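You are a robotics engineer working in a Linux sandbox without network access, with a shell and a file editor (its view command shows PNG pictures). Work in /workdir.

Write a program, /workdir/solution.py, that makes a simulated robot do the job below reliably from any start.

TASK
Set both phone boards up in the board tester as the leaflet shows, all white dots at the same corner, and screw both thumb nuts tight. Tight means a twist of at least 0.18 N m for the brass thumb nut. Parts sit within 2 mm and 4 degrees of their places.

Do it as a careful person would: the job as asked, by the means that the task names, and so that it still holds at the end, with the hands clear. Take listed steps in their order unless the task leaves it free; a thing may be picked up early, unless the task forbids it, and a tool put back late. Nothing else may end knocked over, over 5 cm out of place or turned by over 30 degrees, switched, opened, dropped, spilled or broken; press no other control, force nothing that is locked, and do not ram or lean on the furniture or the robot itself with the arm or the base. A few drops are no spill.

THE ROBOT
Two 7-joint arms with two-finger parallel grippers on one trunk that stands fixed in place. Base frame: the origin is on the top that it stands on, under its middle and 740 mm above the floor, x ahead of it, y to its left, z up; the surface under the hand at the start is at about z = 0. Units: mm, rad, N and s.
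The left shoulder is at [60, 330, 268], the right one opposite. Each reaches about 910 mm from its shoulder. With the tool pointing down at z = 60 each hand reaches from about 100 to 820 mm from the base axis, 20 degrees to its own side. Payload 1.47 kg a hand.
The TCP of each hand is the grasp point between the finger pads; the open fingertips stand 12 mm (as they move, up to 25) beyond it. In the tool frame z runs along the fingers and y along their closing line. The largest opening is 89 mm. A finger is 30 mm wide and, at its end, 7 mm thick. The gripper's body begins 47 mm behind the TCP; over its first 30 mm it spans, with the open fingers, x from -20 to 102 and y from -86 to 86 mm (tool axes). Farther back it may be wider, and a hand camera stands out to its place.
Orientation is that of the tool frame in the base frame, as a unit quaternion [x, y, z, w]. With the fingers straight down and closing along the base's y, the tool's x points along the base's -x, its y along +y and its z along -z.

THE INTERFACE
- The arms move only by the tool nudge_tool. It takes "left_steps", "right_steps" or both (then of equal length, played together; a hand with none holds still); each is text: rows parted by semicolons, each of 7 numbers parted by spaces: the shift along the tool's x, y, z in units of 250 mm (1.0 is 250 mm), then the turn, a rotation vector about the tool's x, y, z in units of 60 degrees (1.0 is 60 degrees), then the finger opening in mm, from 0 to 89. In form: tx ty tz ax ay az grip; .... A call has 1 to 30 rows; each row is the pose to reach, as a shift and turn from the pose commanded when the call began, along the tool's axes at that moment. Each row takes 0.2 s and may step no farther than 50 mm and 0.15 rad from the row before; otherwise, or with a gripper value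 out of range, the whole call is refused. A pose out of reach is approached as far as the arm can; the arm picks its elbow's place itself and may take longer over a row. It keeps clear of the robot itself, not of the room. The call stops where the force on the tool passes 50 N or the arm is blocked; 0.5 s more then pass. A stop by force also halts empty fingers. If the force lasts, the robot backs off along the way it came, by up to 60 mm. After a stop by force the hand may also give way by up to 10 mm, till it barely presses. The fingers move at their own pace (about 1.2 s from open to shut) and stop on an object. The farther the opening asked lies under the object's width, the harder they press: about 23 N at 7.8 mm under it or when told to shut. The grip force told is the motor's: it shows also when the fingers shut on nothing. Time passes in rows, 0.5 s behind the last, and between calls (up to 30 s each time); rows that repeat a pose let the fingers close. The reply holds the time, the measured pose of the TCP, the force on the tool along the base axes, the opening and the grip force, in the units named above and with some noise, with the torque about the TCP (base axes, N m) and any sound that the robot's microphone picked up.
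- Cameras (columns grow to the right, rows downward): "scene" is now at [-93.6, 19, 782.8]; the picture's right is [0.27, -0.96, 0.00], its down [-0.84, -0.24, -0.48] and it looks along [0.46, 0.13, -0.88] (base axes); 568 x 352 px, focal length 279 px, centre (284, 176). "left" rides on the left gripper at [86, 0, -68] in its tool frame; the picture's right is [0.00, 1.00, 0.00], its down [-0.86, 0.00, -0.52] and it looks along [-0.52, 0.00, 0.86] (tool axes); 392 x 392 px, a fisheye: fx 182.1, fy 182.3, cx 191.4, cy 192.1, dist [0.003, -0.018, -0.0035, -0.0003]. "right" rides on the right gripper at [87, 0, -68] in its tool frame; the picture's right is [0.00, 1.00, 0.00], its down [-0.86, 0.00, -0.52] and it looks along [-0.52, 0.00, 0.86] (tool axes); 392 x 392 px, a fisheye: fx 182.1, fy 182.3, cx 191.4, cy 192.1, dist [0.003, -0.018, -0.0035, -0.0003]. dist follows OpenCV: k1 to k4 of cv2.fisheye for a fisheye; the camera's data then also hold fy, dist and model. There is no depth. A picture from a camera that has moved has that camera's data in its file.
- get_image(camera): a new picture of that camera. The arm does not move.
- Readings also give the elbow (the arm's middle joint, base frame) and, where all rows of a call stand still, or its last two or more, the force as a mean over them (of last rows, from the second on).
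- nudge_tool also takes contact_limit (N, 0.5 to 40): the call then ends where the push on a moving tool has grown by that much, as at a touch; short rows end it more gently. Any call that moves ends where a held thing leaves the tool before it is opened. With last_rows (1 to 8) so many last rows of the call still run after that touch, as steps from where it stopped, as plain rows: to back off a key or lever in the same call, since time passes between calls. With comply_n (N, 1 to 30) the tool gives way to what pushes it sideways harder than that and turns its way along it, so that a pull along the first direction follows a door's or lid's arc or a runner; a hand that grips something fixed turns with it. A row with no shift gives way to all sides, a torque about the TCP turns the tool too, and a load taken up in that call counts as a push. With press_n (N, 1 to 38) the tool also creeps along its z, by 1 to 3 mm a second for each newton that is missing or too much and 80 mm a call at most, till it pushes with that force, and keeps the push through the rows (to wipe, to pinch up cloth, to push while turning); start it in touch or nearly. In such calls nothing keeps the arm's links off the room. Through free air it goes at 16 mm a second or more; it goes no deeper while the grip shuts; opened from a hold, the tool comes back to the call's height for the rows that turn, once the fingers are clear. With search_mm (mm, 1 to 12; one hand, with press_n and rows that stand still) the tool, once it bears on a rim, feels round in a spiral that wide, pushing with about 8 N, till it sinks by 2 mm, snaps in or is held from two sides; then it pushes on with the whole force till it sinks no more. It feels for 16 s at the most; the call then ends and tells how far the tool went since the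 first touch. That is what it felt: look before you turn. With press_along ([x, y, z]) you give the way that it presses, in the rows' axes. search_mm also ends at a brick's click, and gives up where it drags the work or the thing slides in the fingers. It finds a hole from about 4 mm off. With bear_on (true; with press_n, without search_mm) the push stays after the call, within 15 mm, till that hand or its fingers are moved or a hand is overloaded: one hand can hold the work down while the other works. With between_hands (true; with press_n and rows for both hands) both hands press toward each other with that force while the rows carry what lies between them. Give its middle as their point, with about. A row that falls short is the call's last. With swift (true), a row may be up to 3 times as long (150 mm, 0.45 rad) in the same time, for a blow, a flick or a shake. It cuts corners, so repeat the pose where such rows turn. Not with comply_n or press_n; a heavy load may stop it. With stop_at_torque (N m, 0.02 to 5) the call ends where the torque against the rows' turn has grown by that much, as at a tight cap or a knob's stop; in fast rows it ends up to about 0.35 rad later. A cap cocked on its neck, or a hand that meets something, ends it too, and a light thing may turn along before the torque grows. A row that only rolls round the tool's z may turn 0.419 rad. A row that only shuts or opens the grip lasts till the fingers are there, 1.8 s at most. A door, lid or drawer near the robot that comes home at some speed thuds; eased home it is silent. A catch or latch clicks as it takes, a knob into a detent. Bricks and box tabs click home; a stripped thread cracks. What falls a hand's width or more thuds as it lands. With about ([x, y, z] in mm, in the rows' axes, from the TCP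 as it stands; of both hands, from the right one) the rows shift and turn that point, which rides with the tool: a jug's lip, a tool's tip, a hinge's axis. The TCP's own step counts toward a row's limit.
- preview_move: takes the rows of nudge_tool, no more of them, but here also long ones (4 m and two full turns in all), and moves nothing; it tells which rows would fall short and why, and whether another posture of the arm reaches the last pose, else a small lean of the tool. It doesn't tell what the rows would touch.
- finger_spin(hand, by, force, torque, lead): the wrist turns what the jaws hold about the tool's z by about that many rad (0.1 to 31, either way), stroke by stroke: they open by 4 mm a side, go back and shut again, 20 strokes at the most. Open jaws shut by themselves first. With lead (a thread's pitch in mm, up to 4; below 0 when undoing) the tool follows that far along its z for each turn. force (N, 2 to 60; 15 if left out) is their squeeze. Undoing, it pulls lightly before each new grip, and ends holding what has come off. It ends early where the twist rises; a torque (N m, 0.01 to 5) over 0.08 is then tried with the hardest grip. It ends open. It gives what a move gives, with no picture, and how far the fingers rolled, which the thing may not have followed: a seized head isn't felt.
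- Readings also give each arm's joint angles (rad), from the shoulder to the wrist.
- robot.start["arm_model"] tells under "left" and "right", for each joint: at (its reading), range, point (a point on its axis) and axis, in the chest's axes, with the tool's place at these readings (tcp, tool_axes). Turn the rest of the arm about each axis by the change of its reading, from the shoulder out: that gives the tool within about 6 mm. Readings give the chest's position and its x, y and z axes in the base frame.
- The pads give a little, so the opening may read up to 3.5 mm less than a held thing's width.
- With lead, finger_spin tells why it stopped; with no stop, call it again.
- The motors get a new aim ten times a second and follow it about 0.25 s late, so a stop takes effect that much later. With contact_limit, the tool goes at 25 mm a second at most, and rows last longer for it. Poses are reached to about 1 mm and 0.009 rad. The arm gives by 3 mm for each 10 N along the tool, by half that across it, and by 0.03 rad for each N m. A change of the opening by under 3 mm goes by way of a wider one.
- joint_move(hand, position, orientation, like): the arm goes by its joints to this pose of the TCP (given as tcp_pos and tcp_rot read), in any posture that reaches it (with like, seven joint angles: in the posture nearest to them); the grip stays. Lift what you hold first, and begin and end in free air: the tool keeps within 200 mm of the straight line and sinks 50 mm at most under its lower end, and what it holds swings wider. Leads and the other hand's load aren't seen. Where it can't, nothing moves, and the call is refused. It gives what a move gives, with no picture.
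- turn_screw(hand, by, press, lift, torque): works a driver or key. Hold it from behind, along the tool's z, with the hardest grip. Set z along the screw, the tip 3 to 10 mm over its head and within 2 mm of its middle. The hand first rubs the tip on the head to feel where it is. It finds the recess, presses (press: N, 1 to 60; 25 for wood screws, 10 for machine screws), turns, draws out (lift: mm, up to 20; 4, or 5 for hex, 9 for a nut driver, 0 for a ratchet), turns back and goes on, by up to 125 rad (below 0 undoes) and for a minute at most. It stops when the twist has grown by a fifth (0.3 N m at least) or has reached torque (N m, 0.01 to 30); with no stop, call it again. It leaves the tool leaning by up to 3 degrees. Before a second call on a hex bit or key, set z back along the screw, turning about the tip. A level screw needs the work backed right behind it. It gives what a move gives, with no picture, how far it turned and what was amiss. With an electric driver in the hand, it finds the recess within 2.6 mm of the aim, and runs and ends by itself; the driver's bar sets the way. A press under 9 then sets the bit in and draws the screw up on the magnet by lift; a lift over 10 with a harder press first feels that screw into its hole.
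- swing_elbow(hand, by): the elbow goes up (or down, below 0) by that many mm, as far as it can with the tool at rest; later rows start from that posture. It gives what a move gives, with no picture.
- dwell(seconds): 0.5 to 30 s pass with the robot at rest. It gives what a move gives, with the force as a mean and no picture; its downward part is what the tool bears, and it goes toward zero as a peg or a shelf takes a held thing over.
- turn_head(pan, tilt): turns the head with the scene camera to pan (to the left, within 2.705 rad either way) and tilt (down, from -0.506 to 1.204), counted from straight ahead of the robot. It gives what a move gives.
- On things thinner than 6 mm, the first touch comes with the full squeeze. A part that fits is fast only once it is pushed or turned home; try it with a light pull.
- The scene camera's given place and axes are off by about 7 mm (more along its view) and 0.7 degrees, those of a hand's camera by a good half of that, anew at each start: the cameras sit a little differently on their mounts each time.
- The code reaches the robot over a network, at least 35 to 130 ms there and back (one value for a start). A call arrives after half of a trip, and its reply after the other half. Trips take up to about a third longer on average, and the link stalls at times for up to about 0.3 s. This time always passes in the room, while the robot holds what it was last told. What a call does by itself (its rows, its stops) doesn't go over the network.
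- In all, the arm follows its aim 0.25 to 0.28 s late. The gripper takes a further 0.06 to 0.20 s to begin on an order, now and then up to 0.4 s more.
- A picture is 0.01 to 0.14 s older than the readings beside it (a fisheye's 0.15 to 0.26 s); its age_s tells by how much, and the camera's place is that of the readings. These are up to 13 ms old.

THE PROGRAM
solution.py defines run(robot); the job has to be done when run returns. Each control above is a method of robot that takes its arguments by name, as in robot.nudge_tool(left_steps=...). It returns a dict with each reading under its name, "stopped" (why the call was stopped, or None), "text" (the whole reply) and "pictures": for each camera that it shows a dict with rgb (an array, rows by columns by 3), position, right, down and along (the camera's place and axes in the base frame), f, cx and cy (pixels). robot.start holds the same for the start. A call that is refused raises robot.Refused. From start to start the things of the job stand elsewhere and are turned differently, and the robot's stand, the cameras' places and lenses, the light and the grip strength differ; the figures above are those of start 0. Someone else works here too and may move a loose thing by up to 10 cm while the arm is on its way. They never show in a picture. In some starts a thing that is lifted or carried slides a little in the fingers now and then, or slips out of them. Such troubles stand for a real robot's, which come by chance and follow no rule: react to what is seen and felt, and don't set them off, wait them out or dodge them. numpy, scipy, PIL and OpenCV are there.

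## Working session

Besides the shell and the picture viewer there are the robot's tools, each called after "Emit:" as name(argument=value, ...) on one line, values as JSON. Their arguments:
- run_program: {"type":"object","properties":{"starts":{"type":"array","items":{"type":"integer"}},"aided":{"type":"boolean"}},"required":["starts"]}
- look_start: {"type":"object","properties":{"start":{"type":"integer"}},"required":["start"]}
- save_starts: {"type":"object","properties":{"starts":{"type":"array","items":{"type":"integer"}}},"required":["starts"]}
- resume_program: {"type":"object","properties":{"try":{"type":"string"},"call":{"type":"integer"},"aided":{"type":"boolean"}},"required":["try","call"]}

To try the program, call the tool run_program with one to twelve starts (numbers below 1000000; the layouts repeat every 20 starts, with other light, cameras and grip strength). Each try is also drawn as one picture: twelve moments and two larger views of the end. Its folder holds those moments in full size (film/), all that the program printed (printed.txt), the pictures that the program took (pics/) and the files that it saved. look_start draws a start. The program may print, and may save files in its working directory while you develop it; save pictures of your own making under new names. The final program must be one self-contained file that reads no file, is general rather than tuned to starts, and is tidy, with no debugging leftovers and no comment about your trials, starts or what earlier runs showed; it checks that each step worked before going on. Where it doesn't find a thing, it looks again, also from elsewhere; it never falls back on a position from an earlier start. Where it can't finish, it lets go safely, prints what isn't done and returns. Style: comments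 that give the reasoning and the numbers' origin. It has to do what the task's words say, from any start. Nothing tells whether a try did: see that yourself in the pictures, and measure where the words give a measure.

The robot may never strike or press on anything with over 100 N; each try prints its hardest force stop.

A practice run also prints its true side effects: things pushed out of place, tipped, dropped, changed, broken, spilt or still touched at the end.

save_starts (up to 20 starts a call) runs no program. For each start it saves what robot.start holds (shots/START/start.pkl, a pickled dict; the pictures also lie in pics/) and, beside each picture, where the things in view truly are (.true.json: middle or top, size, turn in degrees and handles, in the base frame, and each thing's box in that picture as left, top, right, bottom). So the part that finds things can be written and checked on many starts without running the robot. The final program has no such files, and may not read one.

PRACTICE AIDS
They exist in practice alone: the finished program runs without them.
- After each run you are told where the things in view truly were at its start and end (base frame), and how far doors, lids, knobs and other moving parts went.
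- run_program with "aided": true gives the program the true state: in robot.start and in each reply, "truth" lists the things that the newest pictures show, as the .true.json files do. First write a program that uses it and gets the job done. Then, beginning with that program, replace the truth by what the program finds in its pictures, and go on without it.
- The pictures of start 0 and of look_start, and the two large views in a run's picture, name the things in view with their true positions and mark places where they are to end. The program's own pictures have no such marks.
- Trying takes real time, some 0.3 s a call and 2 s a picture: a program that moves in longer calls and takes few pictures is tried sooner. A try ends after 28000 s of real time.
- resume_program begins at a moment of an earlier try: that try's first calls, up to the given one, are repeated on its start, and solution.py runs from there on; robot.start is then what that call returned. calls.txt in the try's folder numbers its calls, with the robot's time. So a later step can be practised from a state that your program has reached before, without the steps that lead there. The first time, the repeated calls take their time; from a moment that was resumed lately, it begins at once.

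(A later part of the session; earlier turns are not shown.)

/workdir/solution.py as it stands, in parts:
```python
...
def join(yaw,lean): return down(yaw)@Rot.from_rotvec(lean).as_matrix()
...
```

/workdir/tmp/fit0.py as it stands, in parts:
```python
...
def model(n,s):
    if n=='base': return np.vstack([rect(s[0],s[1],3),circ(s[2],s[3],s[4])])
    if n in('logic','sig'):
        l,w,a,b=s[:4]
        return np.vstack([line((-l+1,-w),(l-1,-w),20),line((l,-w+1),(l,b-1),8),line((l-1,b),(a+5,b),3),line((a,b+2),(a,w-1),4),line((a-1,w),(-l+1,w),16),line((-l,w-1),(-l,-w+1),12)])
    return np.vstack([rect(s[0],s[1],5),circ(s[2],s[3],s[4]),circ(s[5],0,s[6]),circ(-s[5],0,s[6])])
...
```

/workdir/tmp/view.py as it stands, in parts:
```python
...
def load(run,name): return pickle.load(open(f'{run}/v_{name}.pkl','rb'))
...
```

View /workdir/tmp/a.png

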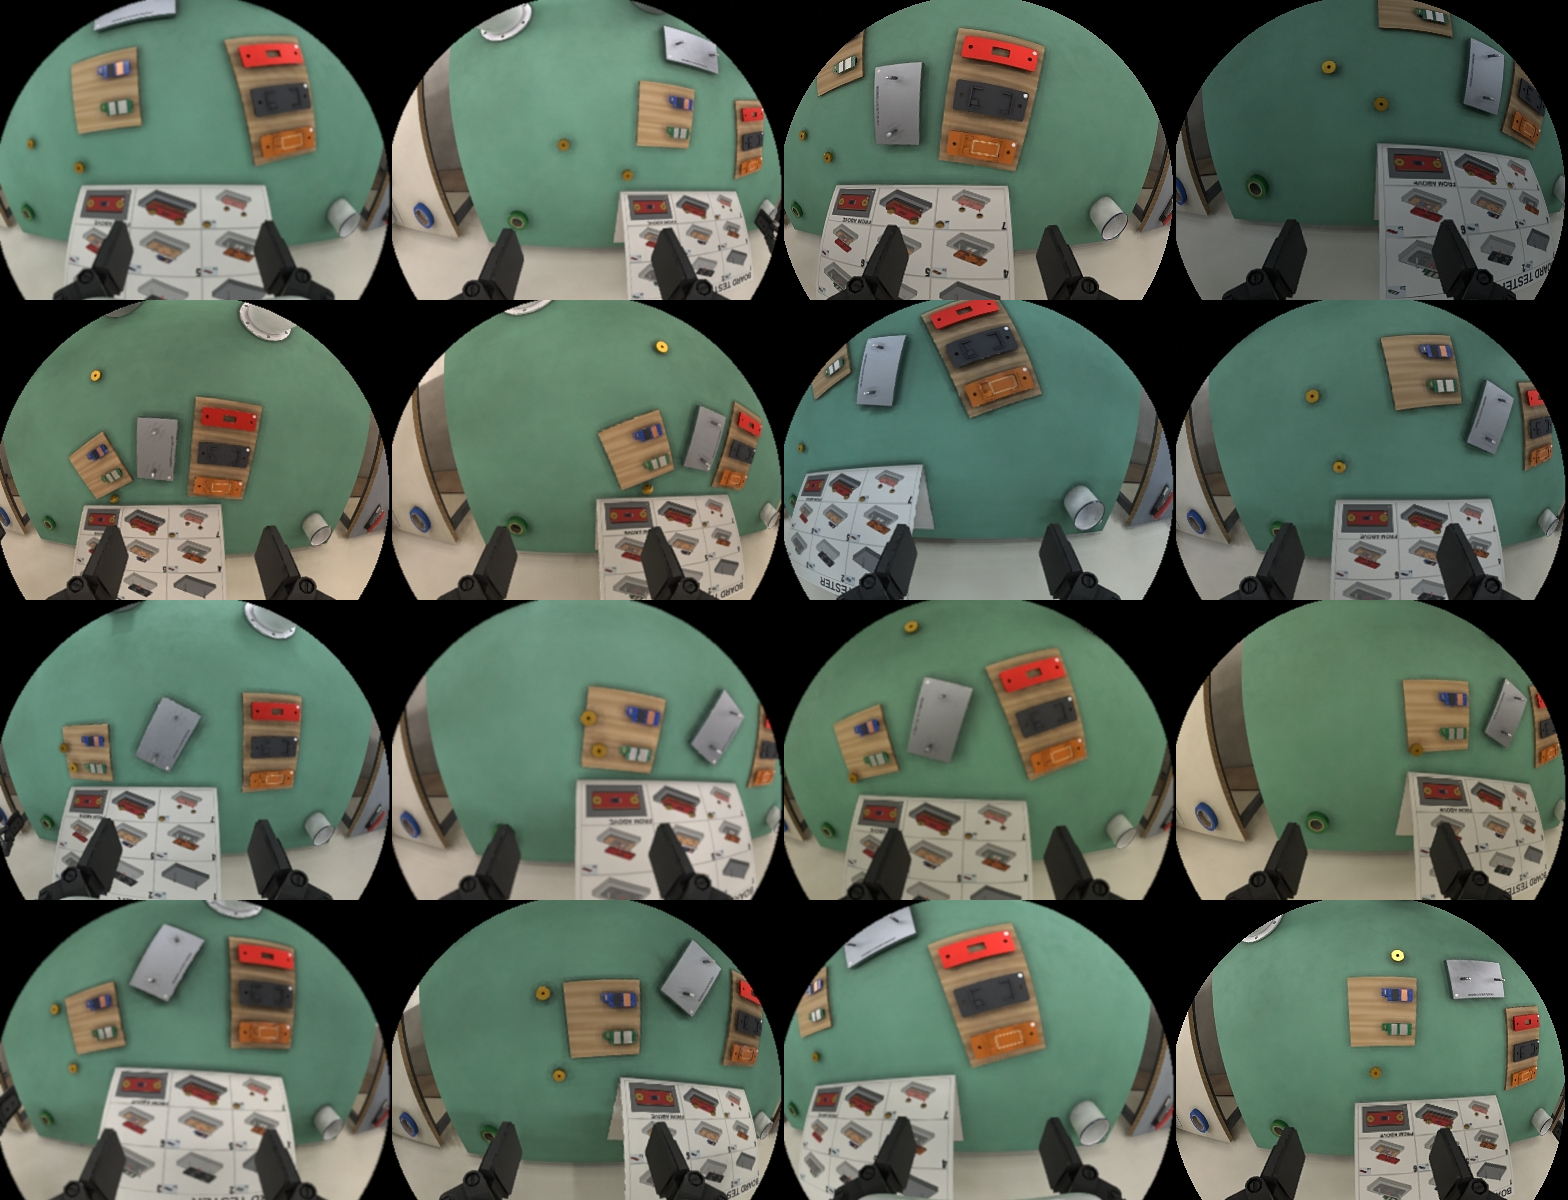

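```bash
cd /workdir; mkdir -p src
cat > src/a_head.py <<'E'
"""Set both phone boards up in the board tester and screw its two thumb nuts tight.

The leaflet's order is: black locating plate, green signal board, orange pin plate, blue
logic board, red pressure plate, two brass nuts. All white dots lie at one corner and the
boards' narrow tabs point away from it.

Things are found by colour in the hand cameras' pictures and then measured by fitting their
edges. Each part is looked at again just before it is taken, in the hand just before it is
set down, and in its place afterwards; a part that is not where it belongs is taken again.

Units are mm, rad and N. A pose is a 4 x 4 matrix in the base frame.
"""
from dataclasses import dataclass

import cv2
import numpy as np
from scipy.ndimage import gaussian_filter1d, map_coordinates
from scipy.optimize import least_squares
from scipy.spatial.transform import Rotation

UP = np.array([0.0, 0.0, 1.0])
inv = np.linalg.inv
norm = np.linalg.norm
rad = np.radians


class Setback(Exception):
    """A step did not work out; a fresh look and another attempt may mend it."""


class Unfinished(Exception):
    """The job cannot go on."""


# ---------------------------------------------------------------------------- geometry

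def wrap(angle):
    return (angle + np.pi) % (2 * np.pi) - np.pi


def pose(place=(0, 0, 0), turn=(0, 0, 0)):
    """The pose with this position and rotation vector."""
    result = np.eye(4)
    result[:3, :3] = Rotation.from_rotvec(np.array(turn, float)).as_matrix()
    result[:3, 3] = place
    return result


def level(place, yaw):
    return pose(place, (0, 0, yaw))


def shifted(frame, by):
    return pose(by) @ frame


def at_height(frame, z):
    return shifted(frame, (0, 0, z - frame[2, 3]))


def apply(frame, points):
    return np.asarray(points, float) @ frame[:3, :3].T + frame[:3, 3]


def turn_of(frame):
    return Rotation.from_matrix(frame[:3, :3]).as_rotvec()


def yaw_of(frame):
    return np.arctan2(frame[1, 0], frame[0, 0])


def tilt_of(frame):
    return np.arccos(np.clip(frame[2, 2], -1, 1))


def apart(a, b):
    """The horizontal distance of two poses."""
    return norm(a[:2, 3] - b[:2, 3])


def turn_between(a, b):
    """The shortest rotation vector that takes unit vector a to b."""
    axis = np.cross(a, b)
    if norm(axis) < 1e-9:
        return np.zeros(3) if a @ b > 0 else np.array([np.pi, 0, 0])
    return axis / norm(axis) * np.arctan2(norm(axis), a @ b)


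FLIP = pose(turn=(np.pi, 0, 0))


def tool_pose(place, yaw, lean=(0, 0, 0)):
    """Fingers down, camera side toward yaw, then leant by a rotation vector in tool axes."""
    return level(place, yaw) @ FLIP @ pose(turn=lean)


def yaw_and_lean(tool):
    lean = turn_between(-UP, tool[:3, 2])
    upright = pose(turn=-lean) @ tool
    return yaw_of(upright), upright[:3, :3].T @ lean


# ---------------------------------------------------------------------------- the things
# A part's frame lies in the middle of its underside, z up, with the white dot toward
# (-x, -y). The sizes were measured in calibrated close-ups and by touch.

def box(x0, x1, y0, y1):
    return np.array([(x0, y0), (x1, y0), (x1, y1), (x0, y1)], float)


def disc(x, y, radius, count=16):
    angle = np.arange(count) * 2 * np.pi / count
    return np.c_[x + radius * np.cos(angle), y + radius * np.sin(angle)]


def edge_points(polygon, top, depth, spacing, inset=0.0):
    """Rows of (x, y, z, outward normal x, y, depth of the side face below that edge)."""
    rows = []
    for a, b in zip(polygon, np.roll(polygon, -1, axis=0)):
        length = norm(b - a)
        way = (b - a) / length
        count = max(1, round((length - 2 * inset) / spacing))
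        for s in inset + (np.arange(count) + 0.5) / count * (length - 2 * inset):
            rows.append([*(a + way * s), top, way[1], -way[0], depth])
    return np.array(rows)


def ring_points(x, y, radius, top, depth=0.0, count=10):
    normals = disc(0, 0, 1, count)
    return np.c_[normals * radius + (x, y), np.full(count, top), normals, np.full(count, depth)]


@dataclass
class Shape:
    name: str
    colour: str
    outline: np.ndarray     # counter-clockwise
    top: float              # height of the main upper face
    edges: np.ndarray       # see edge_points
    patches: list           # (colour, polygon) painted over the main colour
    seat: float = 0.0       # height of the underside in the finished stack
    dot: tuple = None
    thin: bool = False      # its side face shows in the same colour as its top

    @property
    def width(self):
        return np.ptp(self.outline[:, 1])


POST_X = 48.0
POST_TOP = 58.0
BASE_TOP = 20.0
DOT_RADIUS = 3.5


def plate(name, colour, width, top, seat, patches=()):
    outline = box(-60, 60, -width / 2, width / 2)
    dot = (-54.2, 6 - width / 2)
    edges = [edge_points(outline, top, top, 3.5, inset=4), ring_points(*dot, DOT_RADIUS, top),
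             ring_points(POST_X, 0, 3.4, top), ring_points(-POST_X, 0, 3.4, top)]
    edges += [edge_points(polygon, top, 0, 3.5, inset=1) for _, polygon in patches]
    return Shape(name, colour, outline, top, np.vstack(edges), list(patches), seat, dot)


def board(name, colour, seat, chips):
    outline = np.array([(-31, -13), (31, -13), (31, 3), (19, 3), (19, 13), (-31, 13)], float)
    edges = [edge_points(outline, 1.6, 1.6, 2, inset=1)]
    # Of a chip only the edges across the board stand clear of the board's outline.
    for _, polygon in chips:
        points = edge_points(polygon, 3.0, 0, 3, inset=2)
        edges.append(points[np.abs(points[:, 3]) > 0.5])
    return Shape(name, colour, outline, 1.6, np.vstack(edges), chips, seat, thin=True)


BASE = Shape("tester base", "grey", box(-75, 75, -45, 45), BASE_TOP,
             np.vstack([edge_points(box(-75, 75, -45, 45), BASE_TOP, BASE_TOP, 4, inset=2),
                        ring_points(-66.8, -36.2, DOT_RADIUS, BASE_TOP)]),
             [(None, box(-64, 64, -30, 30))], dot=(-66.8, -36.2))
LOCATING = plate("locating plate", "black", 52, 6.0, 20.0)
SIGNAL = board("signal board", "green", 26.0,
               [("grey", box(-22.7, -6.2, -12, 12)), ("grey", box(0.1, 12.3, -12, 12))])
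PIN = plate("pin plate", "orange", 44, 6.0, 29.0)
LOGIC = board("logic board", "blue", 35.0,
              [("copper", box(-20.1, -7.9, -12, 12)), ("black", box(-2.5, 11.3, -12, 12))])
PRESSURE = plate("pressure plate", "red", 40, 8.0, 38.0, [(None, box(-14, 14, -7, 7))])
STACK = [LOCATING, SIGNAL, PIN, LOGIC, PRESSURE]

# The nut is a knurled head on a narrower hub.
NUT_RADIUS, NUT_HEIGHT, HUB_RADIUS, HUB_HEIGHT, BORE_RADIUS = 13.0, 15.0, 7.0, 6.0, 3.2
HEAD_MIDDLE = (HUB_HEIGHT + NUT_HEIGHT) / 2
NUT = Shape("thumb nut", "brass", disc(0, 0, NUT_RADIUS), NUT_HEIGHT,
            np.vstack([ring_points(0, 0, NUT_RADIUS, NUT_HEIGHT, NUT_HEIGHT - HUB_HEIGHT, 40),
                       ring_points(0, 0, BORE_RADIUS, NUT_HEIGHT, count=12)]),
            [(None, disc(0, 0, 4))], seat=46.0, thin=True)

# The leaflet is a sheet 420 wide that leans back by 1 in 2 up to a height of 265.
LEAFLET_HALF, LEAFLET_SLOPE, LEAFLET_TOP = 210.0, 0.5, 265.0


def fingertip(opening):
    """How far the fingertips stand beyond the TCP. They swing on 55 mm links; the formula
    fits touches on the table at openings from 15 to 89 within 0.3 mm."""
    return 25.5 - 55 + np.sqrt(55 ** 2 - (opening / 2 - 8.5) ** 2)


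def finger_corners(opening, side):
    """Corners, in the tool frame, of a hull round one finger and its links."""
    tip, pad = fingertip(opening), opening / 2
    section = [(pad, tip), (pad + 8, tip), (pad + 14, tip - 35), (pad + 42, -47), (pad, -47)]
    return np.array([(x, side * y, z) for x in (-15, 15) for y, z in section])


def hand_corners(opening):
    """Corners of the fingers, the gripper's body and the camera."""
    body = [(x, y, z) for x in (-38, 38) for y in (-65, 65) for z in (-47, -150)]
    camera = [(102, y, z) for y in (-25, 25) for z in (-47, -95)]
    return np.vstack([finger_corners(opening, 1), finger_corners(opening, -1), body, camera])

E
cat > src/b_vision.py <<'E'

# ---------------------------------------------------------------------------- pictures
# Pictures are balanced so that the table mat has this colour; grey things then come out
# neutral whatever the light and the camera's cast.
MAT = np.array([107.5, 152.4, 127.5])
# Per colour: share of red, share of green, spread of those, range of brightness (mat = 1).
COLOURS = {
    "mat": (0.277, 0.393, 0.022, 0.3, 2.0),
    "wood": (0.405, 0.343, 0.022, 0.4, 2.5),
    "grey": (0.333, 0.333, 0.025, 0.8, 9.0),
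    "black": (0.325, 0.328, 0.030, 0.2, 0.85),
    "orange": (0.560, 0.310, 0.045, 0.4, 2.5),
    "red": (0.690, 0.170, 0.075, 0.3, 2.5),
    "blue": (0.190, 0.270, 0.070, 0.3, 2.0),
    "green": (0.230, 0.470, 0.045, 0.25, 1.3),
    "copper": (0.450, 0.310, 0.035, 0.7, 3.0),
    "brass": (0.500, 0.390, 0.050, 0.15, 3.0),
}


def likeness(image, colour):
    """From 0 to 1: how much each pixel of a balanced image looks like that colour."""
    red, green, spread, darkest, brightest = COLOURS[colour]
    total = image.sum(-1) + 1e-3
    off = np.hypot(image[..., 0] / total - red, image[..., 1] / total - green) / spread
    bright = total / MAT.sum()
    gate = np.clip(np.minimum(bright / darkest - 1, 1 - bright / brightest) * 5 + 0.5, 0, 1)
    return (gate / (1 + (off / 1.5) ** 4)).astype(np.float32)


def balanced(rgb):
    """The white gripper body, always at the picture's foot, gives a first balance that is
    good enough to pick out the mat; the mat then sets colour and brightness."""
    image = rgb.astype(np.float32)
    rows, columns = image.shape[:2]
    body = image[int(0.86 * rows):int(0.94 * rows), int(0.4 * columns):int(0.6 * columns)]
    rough = image / np.median(body.reshape(-1, 3), axis=0)
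    red, green, blue = np.moveaxis(rough, -1, 0)
    mat = (green > 1.2 * red) & (green > 1.07 * blue) & (green < 1.4 * blue) & (green > 0.25)
    if mat.sum() < 500:
        return (rough * 225).astype(np.float32)
    return (image / np.median(image[mat], axis=0) * MAT).astype(np.float32)


def camera_pose(picture):
    axes = np.array([picture["right"], picture["down"], picture["along"]]).T
    return pose(picture["position"], Rotation.from_matrix(axes).as_rotvec())


class View:
    """A hand camera's picture with what is needed to measure in it."""

    def __init__(self, picture, mount, correction, opening):
        self.lens = picture
        self.image = balanced(picture["rgb"])
        self.given = camera_pose(picture)
        self.tool = self.given @ inv(mount)
        self.opening = opening
        self.correct(correction)

    def correct(self, correction):
        """Set the camera's true pose, and mask what the hand itself hides."""
        self.camera = self.given @ correction
        rows, columns = self.image.shape[:2]
        v, u = np.mgrid[:rows, :columns]
        # The image circle ends 195 px from the centre, the gripper's body begins 115 px
        # below it.
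        u, v = (u - self.lens["cx"]) / self.lens["f"], (v - self.lens["cy"]) / self.lens["f"]
        self.free = ((np.hypot(u, v) < 1.02) & (v < 0.6)).astype(np.uint8)
        for side in (1, -1):
            self.hide(apply(self.tool, finger_corners(self.opening, side)))

    def hide(self, corners):
        hull = cv2.convexHull(np.round(self.project(corners)).astype(np.int32))
        cv2.fillConvexPoly(self.free, hull, 0)
        cv2.polylines(self.free, [hull], True, 0, 4)

    def project(self, points, camera=None):
        """Pixels of points in the base frame, by OpenCV's fisheye model."""
        camera = self.camera if camera is None else camera
        local = (points - camera[:3, 3]) @ camera[:3, :3]
        radius = np.hypot(local[..., 0], local[..., 1]) + 1e-9
        angle = np.minimum(np.arctan2(radius, local[..., 2]), 1.5)
        bent = angle * np.polyval([*self.lens["dist"][::-1], 1], angle ** 2) / radius
        return np.stack([self.lens["cx"] + self.lens["f"] * bent * local[..., 0],
                         self.lens["cy"] + self.lens["fy"] * bent * local[..., 1]], -1)

    def shows(self, pixels):
        return map_coordinates(self.free, [pixels[..., 1], pixels[..., 0]], order=0) > 0

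    def colours(self, pixels):
        where = [pixels[..., 1], pixels[..., 0]]
        return np.stack([map_coordinates(self.image[..., c], where, order=1, mode="nearest")
                         for c in range(3)], -1)

    def plan(self, area, z, grain):
        """The plane at height z as a map (rows along y, columns along x): each cell's
        place, its colour, and whether the picture shows it."""
        x, y = np.meshgrid(np.arange(area[0], area[1], grain), np.arange(area[2], area[3], grain))
        places = np.stack([x, y, np.full(x.shape, float(z))], -1)
        pixels = self.project(places).astype(np.float32)
        image = cv2.remap(self.image, pixels, None, cv2.INTER_LINEAR)
        return places, image, cv2.remap(self.free, pixels, None, cv2.INTER_NEAREST) > 0


# ---------------------------------------------------------------------------- finding

def stencil(polygon, yaw, reach, grain):
    """A turned polygon as a mask of 2 * reach + 1 cells a side."""
    mask = np.zeros((2 * reach + 1, 2 * reach + 1), np.uint8)
    corners = (polygon @ level((0, 0, 0), yaw)[:2, :2].T / grain + reach) * 16
    cv2.fillPoly(mask, [np.round(corners).astype(np.int32)], 1, shift=4)
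    return mask


def mean_under(field, mask):
    return cv2.filter2D(field, -1, mask.astype(np.float32) / max(mask.sum(), 1),
                        borderType=cv2.BORDER_CONSTANT)


def template_score(fields, shape, yaw, grain):
    """For each cell, how well the shape fits there at this yaw: the share of its face in the
    right colours, less the share of a 4 mm border round it in its main colour."""
    reach = int((norm(shape.outline, axis=1).max() + 6) / grain) + 1
    face = stencil(shape.outline, yaw, reach, grain)
    size = 2 * round(4 / grain) + 1
    border = cv2.dilate(face, np.ones((size, size), np.uint8)) - face
    scores = []
    for colour, polygon in shape.patches:
        patch = stencil(polygon, yaw, reach, grain)
        face = face * (1 - patch)
        if colour:
            scores.append(mean_under(fields[colour], patch))
    main = fields[shape.colour]
    score = mean_under(main, face) - 0.7 * mean_under(main, border)
    if scores:
        score = np.sqrt(np.maximum(score, 0) * np.mean(scores, axis=0).clip(0))
    return score


def spot(view, shape, area, z, allowed):
    """Search a view for a shape whose top lies near height z. Returns (score, pose) for the
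    best few places; allowed(places) tells where the shape may be."""
    grain = 2.0
    places, image, seen = view.plan(area, z, grain)
    seen = seen & allowed(places)
    names = {shape.colour} | {colour for colour, _ in shape.patches if colour}
    fields = {name: likeness(image, name) * seen for name in names}
    # Only the neighbourhoods richest in the shape's colours are searched at every yaw.
    length = norm(shape.outline, axis=1).max()
    size = int(1.2 * length / grain) | 1
    rich = np.prod([cv2.blur(field, (size, size)) for field in fields.values()], axis=0)
    reach = int((2 * length + 10) / grain)
    step = rad(4 if length > 50 else 6)
    yaws = [0.0] if shape is NUT else np.arange(0, np.pi if shape.dot else 2 * np.pi, step)
    found = []
    for _ in range(4):
        row, column = np.unravel_index(np.argmax(rich), rich.shape)
        if rich[row, column] < 0.1 ** len(fields) * 0.3:
            break
        cv2.circle(rich, (int(column), int(row)), int(1.3 * length / grain), 0, -1)
        window = np.s_[max(row - reach, 0):row + reach, max(column - reach, 0):column + reach]
        near = {name: field[window] for name, field in fields.items()}
        scores = np.array([template_score(near, shape, yaw, grain) for yaw in yaws])
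        k, row, column = np.unravel_index(np.argmax(scores), scores.shape)
        where = level(places[window][row, column] - shape.top * UP, yaws[k])
        if all(apart(where, other) > length for _, other in found):
            found.append((float(scores.max()), where))
    return sorted(found, key=lambda item: -item[0])


def dot_contrast(view, shape, where):
    """How much brighter the dot's place is than its surround (0 if hidden)."""
    def brightness(radius):
        ring = np.c_[disc(*shape.dot, radius, 8), np.full(8, shape.top)]
        pixels = view.project(apply(where, ring))
        return np.median(view.colours(pixels).min(-1)) if view.shows(pixels).all() else np.nan
    return float(np.nan_to_num(1 - brightness(5.2) / (brightness(1.5) + 1e-3)))


def find_leaflet(view):
    """(score, pose) of the middle of the leaflet's foot, x pointing into the leaflet: a
    straight edge with mat before it, paper behind it and mat again past its ends."""
    grain = 4.0
    places, image, seen = view.plan((300, 800, -500, 750), 0, grain)
    mat, paper = likeness(image, "mat") * seen, likeness(image, "grey") * seen
    reach = int((LEAFLET_HALF + 60) / grain)
    best = (0.0, None)
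    for yaw in rad(np.arange(-24, 25, 1.5)):
        def mean(field, *limits):
            return mean_under(field, stencil(box(*limits), yaw, reach, grain))
        half = LEAFLET_HALF
        score = (mean(paper, 2, 16, -half, half) - mean(paper, -16, -2, -half, half)
                 - mean(mat, 2, 100, -half, half)
                 - 0.25 * mean(paper, 2, 16, half, half + 40)
                 - 0.25 * mean(paper, 2, 16, -half - 40, -half))
        cell = np.unravel_index(np.argmax(score), score.shape)
        if score[cell] > best[0]:
            best = (float(score[cell]), level(places[cell], yaw))
    return best


# ---------------------------------------------------------------------------- measuring

def find_edges(view, shape, where, reach):
    """Look for each of the shape's edges within reach pixels of where it is expected.
    Returns the model points that should show, where each was seen, the direction in which
    that tells something, and whether a clear edge was there."""
    points = shape.edges[:, :3].copy()
    depth = shape.edges[:, 5]
    normals = np.c_[shape.edges[:, 3:5], np.zeros(len(points))]
    eye = apply(inv(where), view.camera[:3, 3]) - points
    side = depth * (eye * normals).sum(1) / eye[:, 2]   # the side face's width as seen
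    if shape.thin:
        points[side > 0, 2] -= depth[side > 0]
        usable = np.ones(len(points), bool)
    else:
        # A narrow glimpse of the side face would blur into the upper edge.
        usable = (side < 0.4) | (side > 5)
    pixels = view.project(apply(where, points))
    along = view.project(apply(where, points + 0.1 * np.cross(UP, normals))) - pixels
    across = along[:, ::-1] * (1, -1) / (norm(along, axis=1)[:, None] + 1e-9)
    offsets = np.arange(-reach - 2, reach + 2.01, 0.25)
    lines = pixels[:, None] + across[:, None] * offsets[:, None]
    usable &= view.shows(pixels)
    slope = norm(gaussian_filter1d(view.colours(lines), 2.0, axis=1, order=1), axis=2) * 4
    slope *= view.shows(lines)
    peak = np.zeros(slope.shape, bool)
    peak[:, 1:-1] = (slope[:, 1:-1] >= slope[:, :-2]) & (slope[:, 1:-1] > slope[:, 2:])
    merit = slope * peak * np.exp(-0.5 * (offsets / reach) ** 2) * (np.abs(offsets) <= reach)
    best = np.clip(np.argmax(merit, axis=1), 1, len(offsets) - 2)
    before, top, after = (slope[np.arange(len(best)), best + k] for k in (-1, 0, 1))
    offset = offsets[best] + 0.125 * (before - after) / np.minimum(before - 2 * top + after, -1e-6)
    clear = merit.max(1) > 7    # the pictures' grain gives slopes of about 3 a pixel
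    seen = pixels + across * np.clip(offset, -reach, reach)[:, None]
    return points[usable], seen[usable], across[usable], clear[usable]


@dataclass
class Fit:
    where: np.ndarray
    quality: float          # share of the expected edge points seen within 0.7 px
    count: int              # number of those points
    correction: np.ndarray  # further correction of the camera's pose

    @property
    def good(self):
        return self.quality > 0.6 and self.count > 20


# How far a fit may leave its starting pose, as standard deviations of x, y, z and the turns.
FLAT = (30, 30, 0.01, 1e-4, 1e-4, 0.5)
ANY_HEIGHT = (30, 30, 10, 1e-4, 1e-4, 0.5)
ANY_POSE = (30, 30, 10, 0.2, 0.2, 0.5)
# The task puts the hand cameras' mounting error at a good half of 7 mm and 0.7 degrees.
MOUNT_SPREAD = (4, 4, 4, 0.01, 0.01, 0.01)


def fit_edges(views, shape, start, spread, reaches=(4, 2.5, 1.5, 1.5), calibrate=False):
    """Move the shape (and, to calibrate, the camera on its mount) till its edges lie on
    those in the views."""
    spread = np.array([*spread, *(MOUNT_SPREAD if calibrate else ())], float)
    cameras = [view.camera for view in views]

    def unpack(x):
        x = x * spread
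        return start @ pose(x[:3], x[3:6]), pose(x[6:9], x[9:]) if calibrate else np.eye(4)

    def misses(x):
        where, correction = unpack(x)
        return np.concatenate([
            ((view.project(apply(where, points), camera @ correction) - seen) * across).sum(1)
            for view, camera, (points, seen, across, _) in zip(views, cameras, edges)])

    x = np.zeros(len(spread))
    for reach in reaches:
        where, correction = unpack(x)
        edges = []
        for view, camera in zip(views, cameras):
            view.camera = camera @ correction
            edges.append(find_edges(view, shape, where, reach))
            view.camera = camera
        clear = np.concatenate([item[3] for item in edges])
        if clear.sum() < 8:
            return Fit(start, 0.0, 0, np.eye(4))
        # Neighbouring points err alike, so the prior counts as if a point were good to 0.6 px.
        x = least_squares(lambda x: np.r_[misses(x)[clear], 0.6 * x], x, x_scale="jac",
                          loss="cauchy", f_scale=reach / 3.5, max_nfev=15).x
    hits = clear & (np.abs(misses(x)) < 0.7)
    where, correction = unpack(x)
    return Fit(where, float(hits.mean()), int(hits.sum()), correction)


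def measure(view, shape, rough):
    """The best fit near a rough pose. The height is not known, so it is searched along the
    line of sight; the dot, or a board's own pattern, tells which way round the part lies."""
    eye = view.camera[:3, 3]
    top = apply(rough, shape.top * UP)
    fits = []
    for z in (0, 9, 17, 26, 36) if shape is not BASE else (0,):
        place = eye + (top - eye) * (eye[2] - z - shape.top) / (eye[2] - top[2])
        start = level(place - shape.top * UP, yaw_of(rough))
        fits.append(fit_edges([view], shape, start, ANY_HEIGHT, (4, 2.5, 1.5)))
    where = max(fits, key=lambda fit: fit.count).where
    if shape.dot:
        where = max((where, where @ level((0, 0, 0), np.pi)),
                    key=lambda option: dot_contrast(view, shape, option))
    return fit_edges([view], shape, where, ANY_HEIGHT, (2, 1.5))


def fit_nut(views, near):
    """A nut's pose however it lies, from its brass silhouette and dark bore in a few views.
    Returns the pose and the mean squared misfit."""
    ways = disc(0, 0, 1, 24)
    rim = np.c_[disc(0, 0, 1, 24), np.zeros(24)]
    head = np.vstack([rim * NUT_RADIUS + z * UP for z in (HUB_HEIGHT, NUT_HEIGHT)])
    hub = np.vstack([rim * HUB_RADIUS + z * UP for z in (0, HUB_HEIGHT)])
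    patches, sights = [], []
    for view in views:
        brass = likeness(view.image, "brass") * view.free
        middle = view.project(near)
        size = 15 * view.lens["f"] / norm(view.camera[:3, 3] - near)
        grid = np.mgrid[:brass.shape[0], :brass.shape[1]][::-1].reshape(2, -1).T
        for _ in range(4):      # slide onto the middle of the brass
            close = grid[norm(grid - middle, axis=1) < 1.2 * size]
            weight = brass[close[:, 1], close[:, 0]] + 1e-6
            middle = weight @ close / weight.sum() if len(close) else middle
        pixels = grid[(norm(grid - middle, axis=1) < 1.3 * size) & (grid.sum(1) % 2 == 0)]
        pixels = pixels[view.shows(pixels)]
        if len(pixels) < 50:
            continue
        seen = brass[pixels[:, 1], pixels[:, 0]]
        # The bore is far darker than the brass round it.
        bright = view.image.sum(-1)
        dark = 1 - bright / (cv2.medianBlur(bright.clip(0, 764).astype(np.uint8) * 0 + (bright / 3).clip(0, 255).astype(np.uint8), int(size) | 1) * 3.0 + 1)
        seen = seen * np.clip(1.6 - 3.5 * dark[pixels[:, 1], pixels[:, 0]], 0, 1)
        patches.append((view, pixels @ ways.T, seen))
        sights.append((view, middle))
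    if len(patches) < 2:
        return level(near, 0), 1.0
    centre = least_squares(lambda p: np.concatenate([view.project(p) - middle
                                                     for view, middle in sights]), near).x

    def placed(x, axis):
        return (pose(centre + x[:3], turn_between(UP, axis)) @ pose(turn=(*x[3:], 0))
                @ pose(-9.3 * UP))     # the nut's centre of mass is 9.3 above its foot

    def misfit(x, axis):
        where = placed(x, axis)
        rows = []
        for view, reach, seen in patches:
            def inside(points):
                limits = (view.project(apply(where, points)) @ ways.T).max(0)
                return 0.5 - 0.5 * np.tanh((reach - limits).max(1))
            from_above = apply(inv(where), view.camera[:3, 3])[2] > HEAD_MIDDLE
            bore = inside(rim * BORE_RADIUS + NUT_HEIGHT * from_above * UP)
            rows.append(np.maximum(inside(head), inside(hub)) * (1 - bore) - seen)
        return np.concatenate(rows)

    axes = [UP, -UP] + [np.array([*(way * np.sin(tilt)), np.cos(tilt)])
                        for tilt in rad((30, 60, 90, 120)) for way in disc(0, 0, 1, 12)]
    axes.sort(key=lambda axis: norm(misfit(np.zeros(5), axis)))
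    results = [(least_squares(misfit, np.zeros(5), args=(axis,), x_scale=(1, 1, 1, 0.1, 0.1),
                              max_nfev=15), axis) for axis in [UP] + axes[:5]]
    best, axis = min(results, key=lambda item: item[0].cost)
    return placed(best.x, axis), float(np.mean(best.fun ** 2))

E
python3 - <<'E'
import re
p='/workdir/src/b_vision.py'; s=open(p).read()
s=s.replace('''        bright = view.image.sum(-1)
        dark = 1 - bright / (cv2.medianBlur(bright.clip(0, 764).astype(np.uint8) * 0 + (bright / 3).clip(0, 255).astype(np.uint8), int(size) | 1) * 3.0 + 1)
''','''        bright = view.image.mean(-1).clip(0, 255).astype(np.uint8)
        dark = 1 - bright / (cv2.medianBlur(bright, int(size) | 1) + 1.0)
''')
open(p,'w').write(s)
E
cat > tmp/lib.py <<'E'
import pickle, json, sys, time, glob
exec(open('/workdir/src/a_head.py').read()+open('/workdir/src/b_vision.py').read())
np.set_printoptions(precision=2,suppress=True,linewidth=170)
L=json.load(open('/workdir/tmp/layouts.json'))
MOUNT=np.eye(4); MOUNT[:3,:3]=np.array([[0,1,0],[-0.8567,0,-0.5157],[-0.5157,0,0.8567]]).T; MOUNT[:3,3]=[86,0,-68]
def mont(ims, cols):
    ims=list(ims); rows=[]
    while len(ims)%cols: ims.append(np.zeros_like(ims[0]))
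    for i in range(0,len(ims),cols): rows.append(np.hstack(ims[i:i+cols]))
    return np.vstack(rows)
def desc(T): return '[%.2f %.2f %.2f] yaw %.2f tilt %.1f'%(*T[:3,3],np.degrees(yaw_of(T)),np.degrees(tilt_of(T)))
E
cat > tmp/t1.py <<'E'
from lib import *
res={}
for s in range(20):
    d=pickle.load(open(f'shots/{s}/start.pkl','rb')); out=[]
    V={h:View(d['pictures'][h],MOUNT,np.eye(4),89) for h in ['left','right']}
    t0=time.time()
    lf=[find_leaflet(v) for v in V.values()]
    c=L[str(s)]['board tester leaflet']; a=rad(c[3]+90); foot=np.array([c[0]-96.5*np.cos(a),c[1]-96.5*np.sin(a),0])
    out.append('leaf '+' '.join('%.2f %s %.0f'%(sc,np.round((inv(level(foot,a))@T)[:2,3]),np.degrees(wrap(yaw_of(T)-a))) for sc,T in lf))
    T=max(lf,key=lambda i:i[0])[1]
    allowed=lambda P: ~((apply(inv(T),P)[...,0]>-3)&(abs(apply(inv(T),P)[...,1])<230+apply(inv(T),P)[...,0]*1.5))
    for sh in [BASE]+STACK+[NUT]:
        tr=[L[str(s)][n] for n in ([sh.name] if sh is not NUT else ['nut0','nut1'])]
        good=[];bad=[0]
        for v in V.values():
            for sc,w in spot(v,sh,(60,680,-380,620),20 if sh is not NUT else 15,allowed):
                e=min(np.hypot(w[0,3]-t[0],w[1,3]-t[1]) for t in tr)
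                ye=np.degrees(wrap(yaw_of(w)-rad(tr[0][3])))
                if sh.dot: ye=(ye+90)%180-90
                if e<22: good.append('%.2f%s'%(sc,'' if sh is NUT or abs(ye)<10 else '(%.0f)'%ye))
                else: bad.append(sc)
        out.append('%s %s F%.2f'%(sh.name[:3],','.join(good),max(bad)))
    print(s,' | '.join(out),'%.1fs'%(time.time()-t0))
E
python3 tmp/t1.py
```

```text
0 leaf 0.78 [-7.  2.] -0 0.76 [ 1. -7.] 1 | tes 0.87,0.84 F0.39 | loc 0.82,0.73 F0.23 | sig  F0.28 | pin 0.76,0.65 F0.04 | log 0.56,0.56 F0.22 | pre 0.84 F0.05 | thu 0.64,0.60,0.73,0.56 F0.25 12.2s
1 leaf 0.71 [-5.  1.] -1 0.69 [-4. 17.] -1 | tes 0.85,0.86 F0.44 | loc 0.79,0.77 F0.12 | sig  F0.28 | pin 0.69,0.65 F0.10 | log 0.58,0.62 F0.22 | pre 0.83,0.57 F0.07 | thu 0.64,0.63,0.76,0.72 F0.00 10.2s
2 leaf 0.84 [-8. -2.] 0 0.76 [-0. 10.] 0 | tes 0.55 F0.27 | loc 0.82,0.75 F0.24 | sig  F0.26 | pin 0.78,0.73 F0.09 | log 0.47,0.53 F0.23 | pre 0.77,0.38 F0.06 | thu 0.59,0.47,0.63,0.57 F0.27 9.3s
3 leaf 0.72 [  4. -12.] 0 0.69 [3. 4.] 0 | tes 0.88,0.69 F0.39 | loc 0.83,0.43(-14) F0.18 | sig  F0.28 | pin 0.76,0.71 F0.03 | log 0.60,0.55 F0.23 | pre 0.83 F0.08 | thu 0.70,0.60,0.71,0.67 F0.26 10.4s
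4 leaf 0.66 [-1.  2.] -2 0.63 [-8. -2.] 1 | tes 0.84,0.70 F0.00 | loc 0.86 F0.15 | sig  F0.30 | pin 0.77,0.67 F0.00 | log  F0.24 | pre 0.87 F0.10 | thu 0.67,0.56,0.73,0.70 F0.22 12.2s
5 leaf 0.78 [-2. -1.] 0 0.76 [-2. -5.] 0 | tes 0.85,0.85 F0.32 | loc 0.80,0.76 F0.18 | sig  F0.29 | pin 0.71,0.70 F0.11 | log 0.55,0.61 F0.22 | pre 0.83,0.67 F0.06 | thu 0.63,0.53,0.64,0.61 F0.29 11.2s
6 leaf 0.75 [-4. -1.] 0 0.69 [-4.  7.] 0 | tes 0.87,0.84 F0.25 | loc 0.86 F0.45 | sig  F0.29 | pin 0.75,0.62 F0.00 | log 0.56 F0.23 | pre 0.64 F0.06 | thu 0.50,0.70,0.70 F0.23 9.6s
7 leaf 0.75 [-4. -3.] -0 0.75 [-4. -3.] 1 | tes 0.87,0.80 F0.37 | loc 0.83 F0.23 | sig  F0.31 | pin 0.74,0.49 F0.09 | log 0.60,0.61 F0.23 | pre 0.81 F0.07 | thu 0.67,0.64,0.72,0.70 F0.25 10.3s
8 leaf 0.76 [ 2. -2.] -0 0.74 [-2. -6.] 1 | tes 0.84,0.82 F0.25 | loc 0.81,0.78 F0.15 | sig  F0.29 | pin 0.72,0.69 F0.00 | log 0.55,0.45 F0.24 | pre 0.84,0.54 F0.00 | thu 0.68,0.58,0.68,0.63 F0.31 13.2s
9 leaf 0.78 [-7.  7.] -1 0.77 [-3.  6.] -1 | tes 0.87,0.81 F0.29 | loc 0.80,0.77 F0.22 | sig  F0.30 | pin 0.77,0.74 F0.11 | log 0.58,0.59 F0.23 | pre 0.83,0.49 F0.07 | thu 0.57,0.50,0.60,0.56 F0.30 13.4s
10 leaf 0.73 [-8. -7.] -2 0.74 [-4.  1.] 0 | tes 0.82,0.82 F0.34 | loc 0.78 F0.15 | sig  F0.29 | pin 0.73,0.50 F0.09 | log 0.54,0.60 F0.23 | pre 0.80 F0.06 | thu 0.64,0.58,0.71,0.66 F0.00 12.9s
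11 leaf 0.74 [-1. -2.] -1 0.68 [ 8. 18.] -1 | tes 0.83,0.81 F0.00 | loc 0.86,0.70 F0.21 | sig  F0.27 | pin 0.76,0.65 F0.07 | log 0.60 F0.24 | pre 0.84 F0.18 | thu 0.64,0.72,0.69 F0.27 13.0s
12 leaf 0.69 [ 0. 20.] -2 0.63 [ 1. -4.] 1 | tes 0.87,0.62 F0.26 | loc 0.81 F0.13 | sig  F0.29 | pin 0.72,0.55(-10) F0.12 | log 0.60,0.52 F0.23 | pre 0.74 F0.06 | thu 0.66,0.60,0.66,0.54 F0.30 9.4s
13 leaf 0.74 [1. 8.] 0 0.67 [ 2. -4.] 0 | tes 0.84,0.78 F0.40 | loc 0.84 F0.14 | sig  F0.28 | pin 0.74 F0.41 | log 0.59,0.58 F0.22 | pre 0.84 F0.05 | thu 0.67,0.66,0.74 F0.28 9.3s
14 leaf 0.73 [-0. -9.] 1 0.61 [-1. -1.] 1 | tes 0.88,0.40 F0.22 | loc 0.83 F0.11 | sig 0.51 F0.28 | pin 0.75 F0.22 | log 0.43,0.48 F0.23 | pre 0.80 F0.03 | thu 0.61,0.47,0.69,0.67 F0.26 12.0s
15 leaf 0.67 [-3. 20.] -1 0.62 [ 4. 35.] -1 | tes 0.84,0.65 F0.32 | loc 0.84 F0.10 | sig  F0.26 | pin 0.72 F0.42 | log 0.39 F0.24 | pre 0.76 F0.08 | thu 0.55,0.44,0.71,0.51 F0.28 9.6s
16 leaf 0.72 [-2. -2.] 1 0.74 [-1. -6.] 1 | tes 0.85,0.80 F0.00 | loc 0.80,0.65 F0.13 | sig  F0.28 | pin 0.67,0.60 F0.09 | log 0.54,0.63 F0.22 | pre 0.80 F0.06 | thu 0.63,0.59,0.72,0.70 F0.30 10.3s
17 leaf 0.63 [-3.  4.] 0 0.66 [ 1. -3.] 0 | tes 0.84,0.77 F0.22 | loc 0.86 F0.10 | sig  F0.28 | pin 0.75 F0.12 | log 0.50,0.44 F0.23 | pre  F0.30 | thu 0.51,0.44,0.51,0.51 F0.25 8.8s
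18 leaf 0.71 [-7. -6.] -0 0.74 [-4.  2.] 1 | tes 0.85,0.44 F0.32 | loc 0.79 F0.32 | sig 0.25 F0.28 | pin 0.72,0.64 F0.08 | log 0.59,0.57 F0.22 | pre 0.82 F0.08 | thu 0.65,0.55,0.68,0.28 F0.29 9.1s
19 leaf 0.76 [-9. -1.] -2 0.71 [4. 6.] 0 | tes 0.41,0.84 F0.24 | loc 0.83,0.79 F0.12 | sig 0.59 F0.27 | pin 0.79,0.73 F0.00 | log 0.60 F0.23 | pre 0.83,0.75 F0.09 | thu 0.48,0.69 F0.26 9.6s
```

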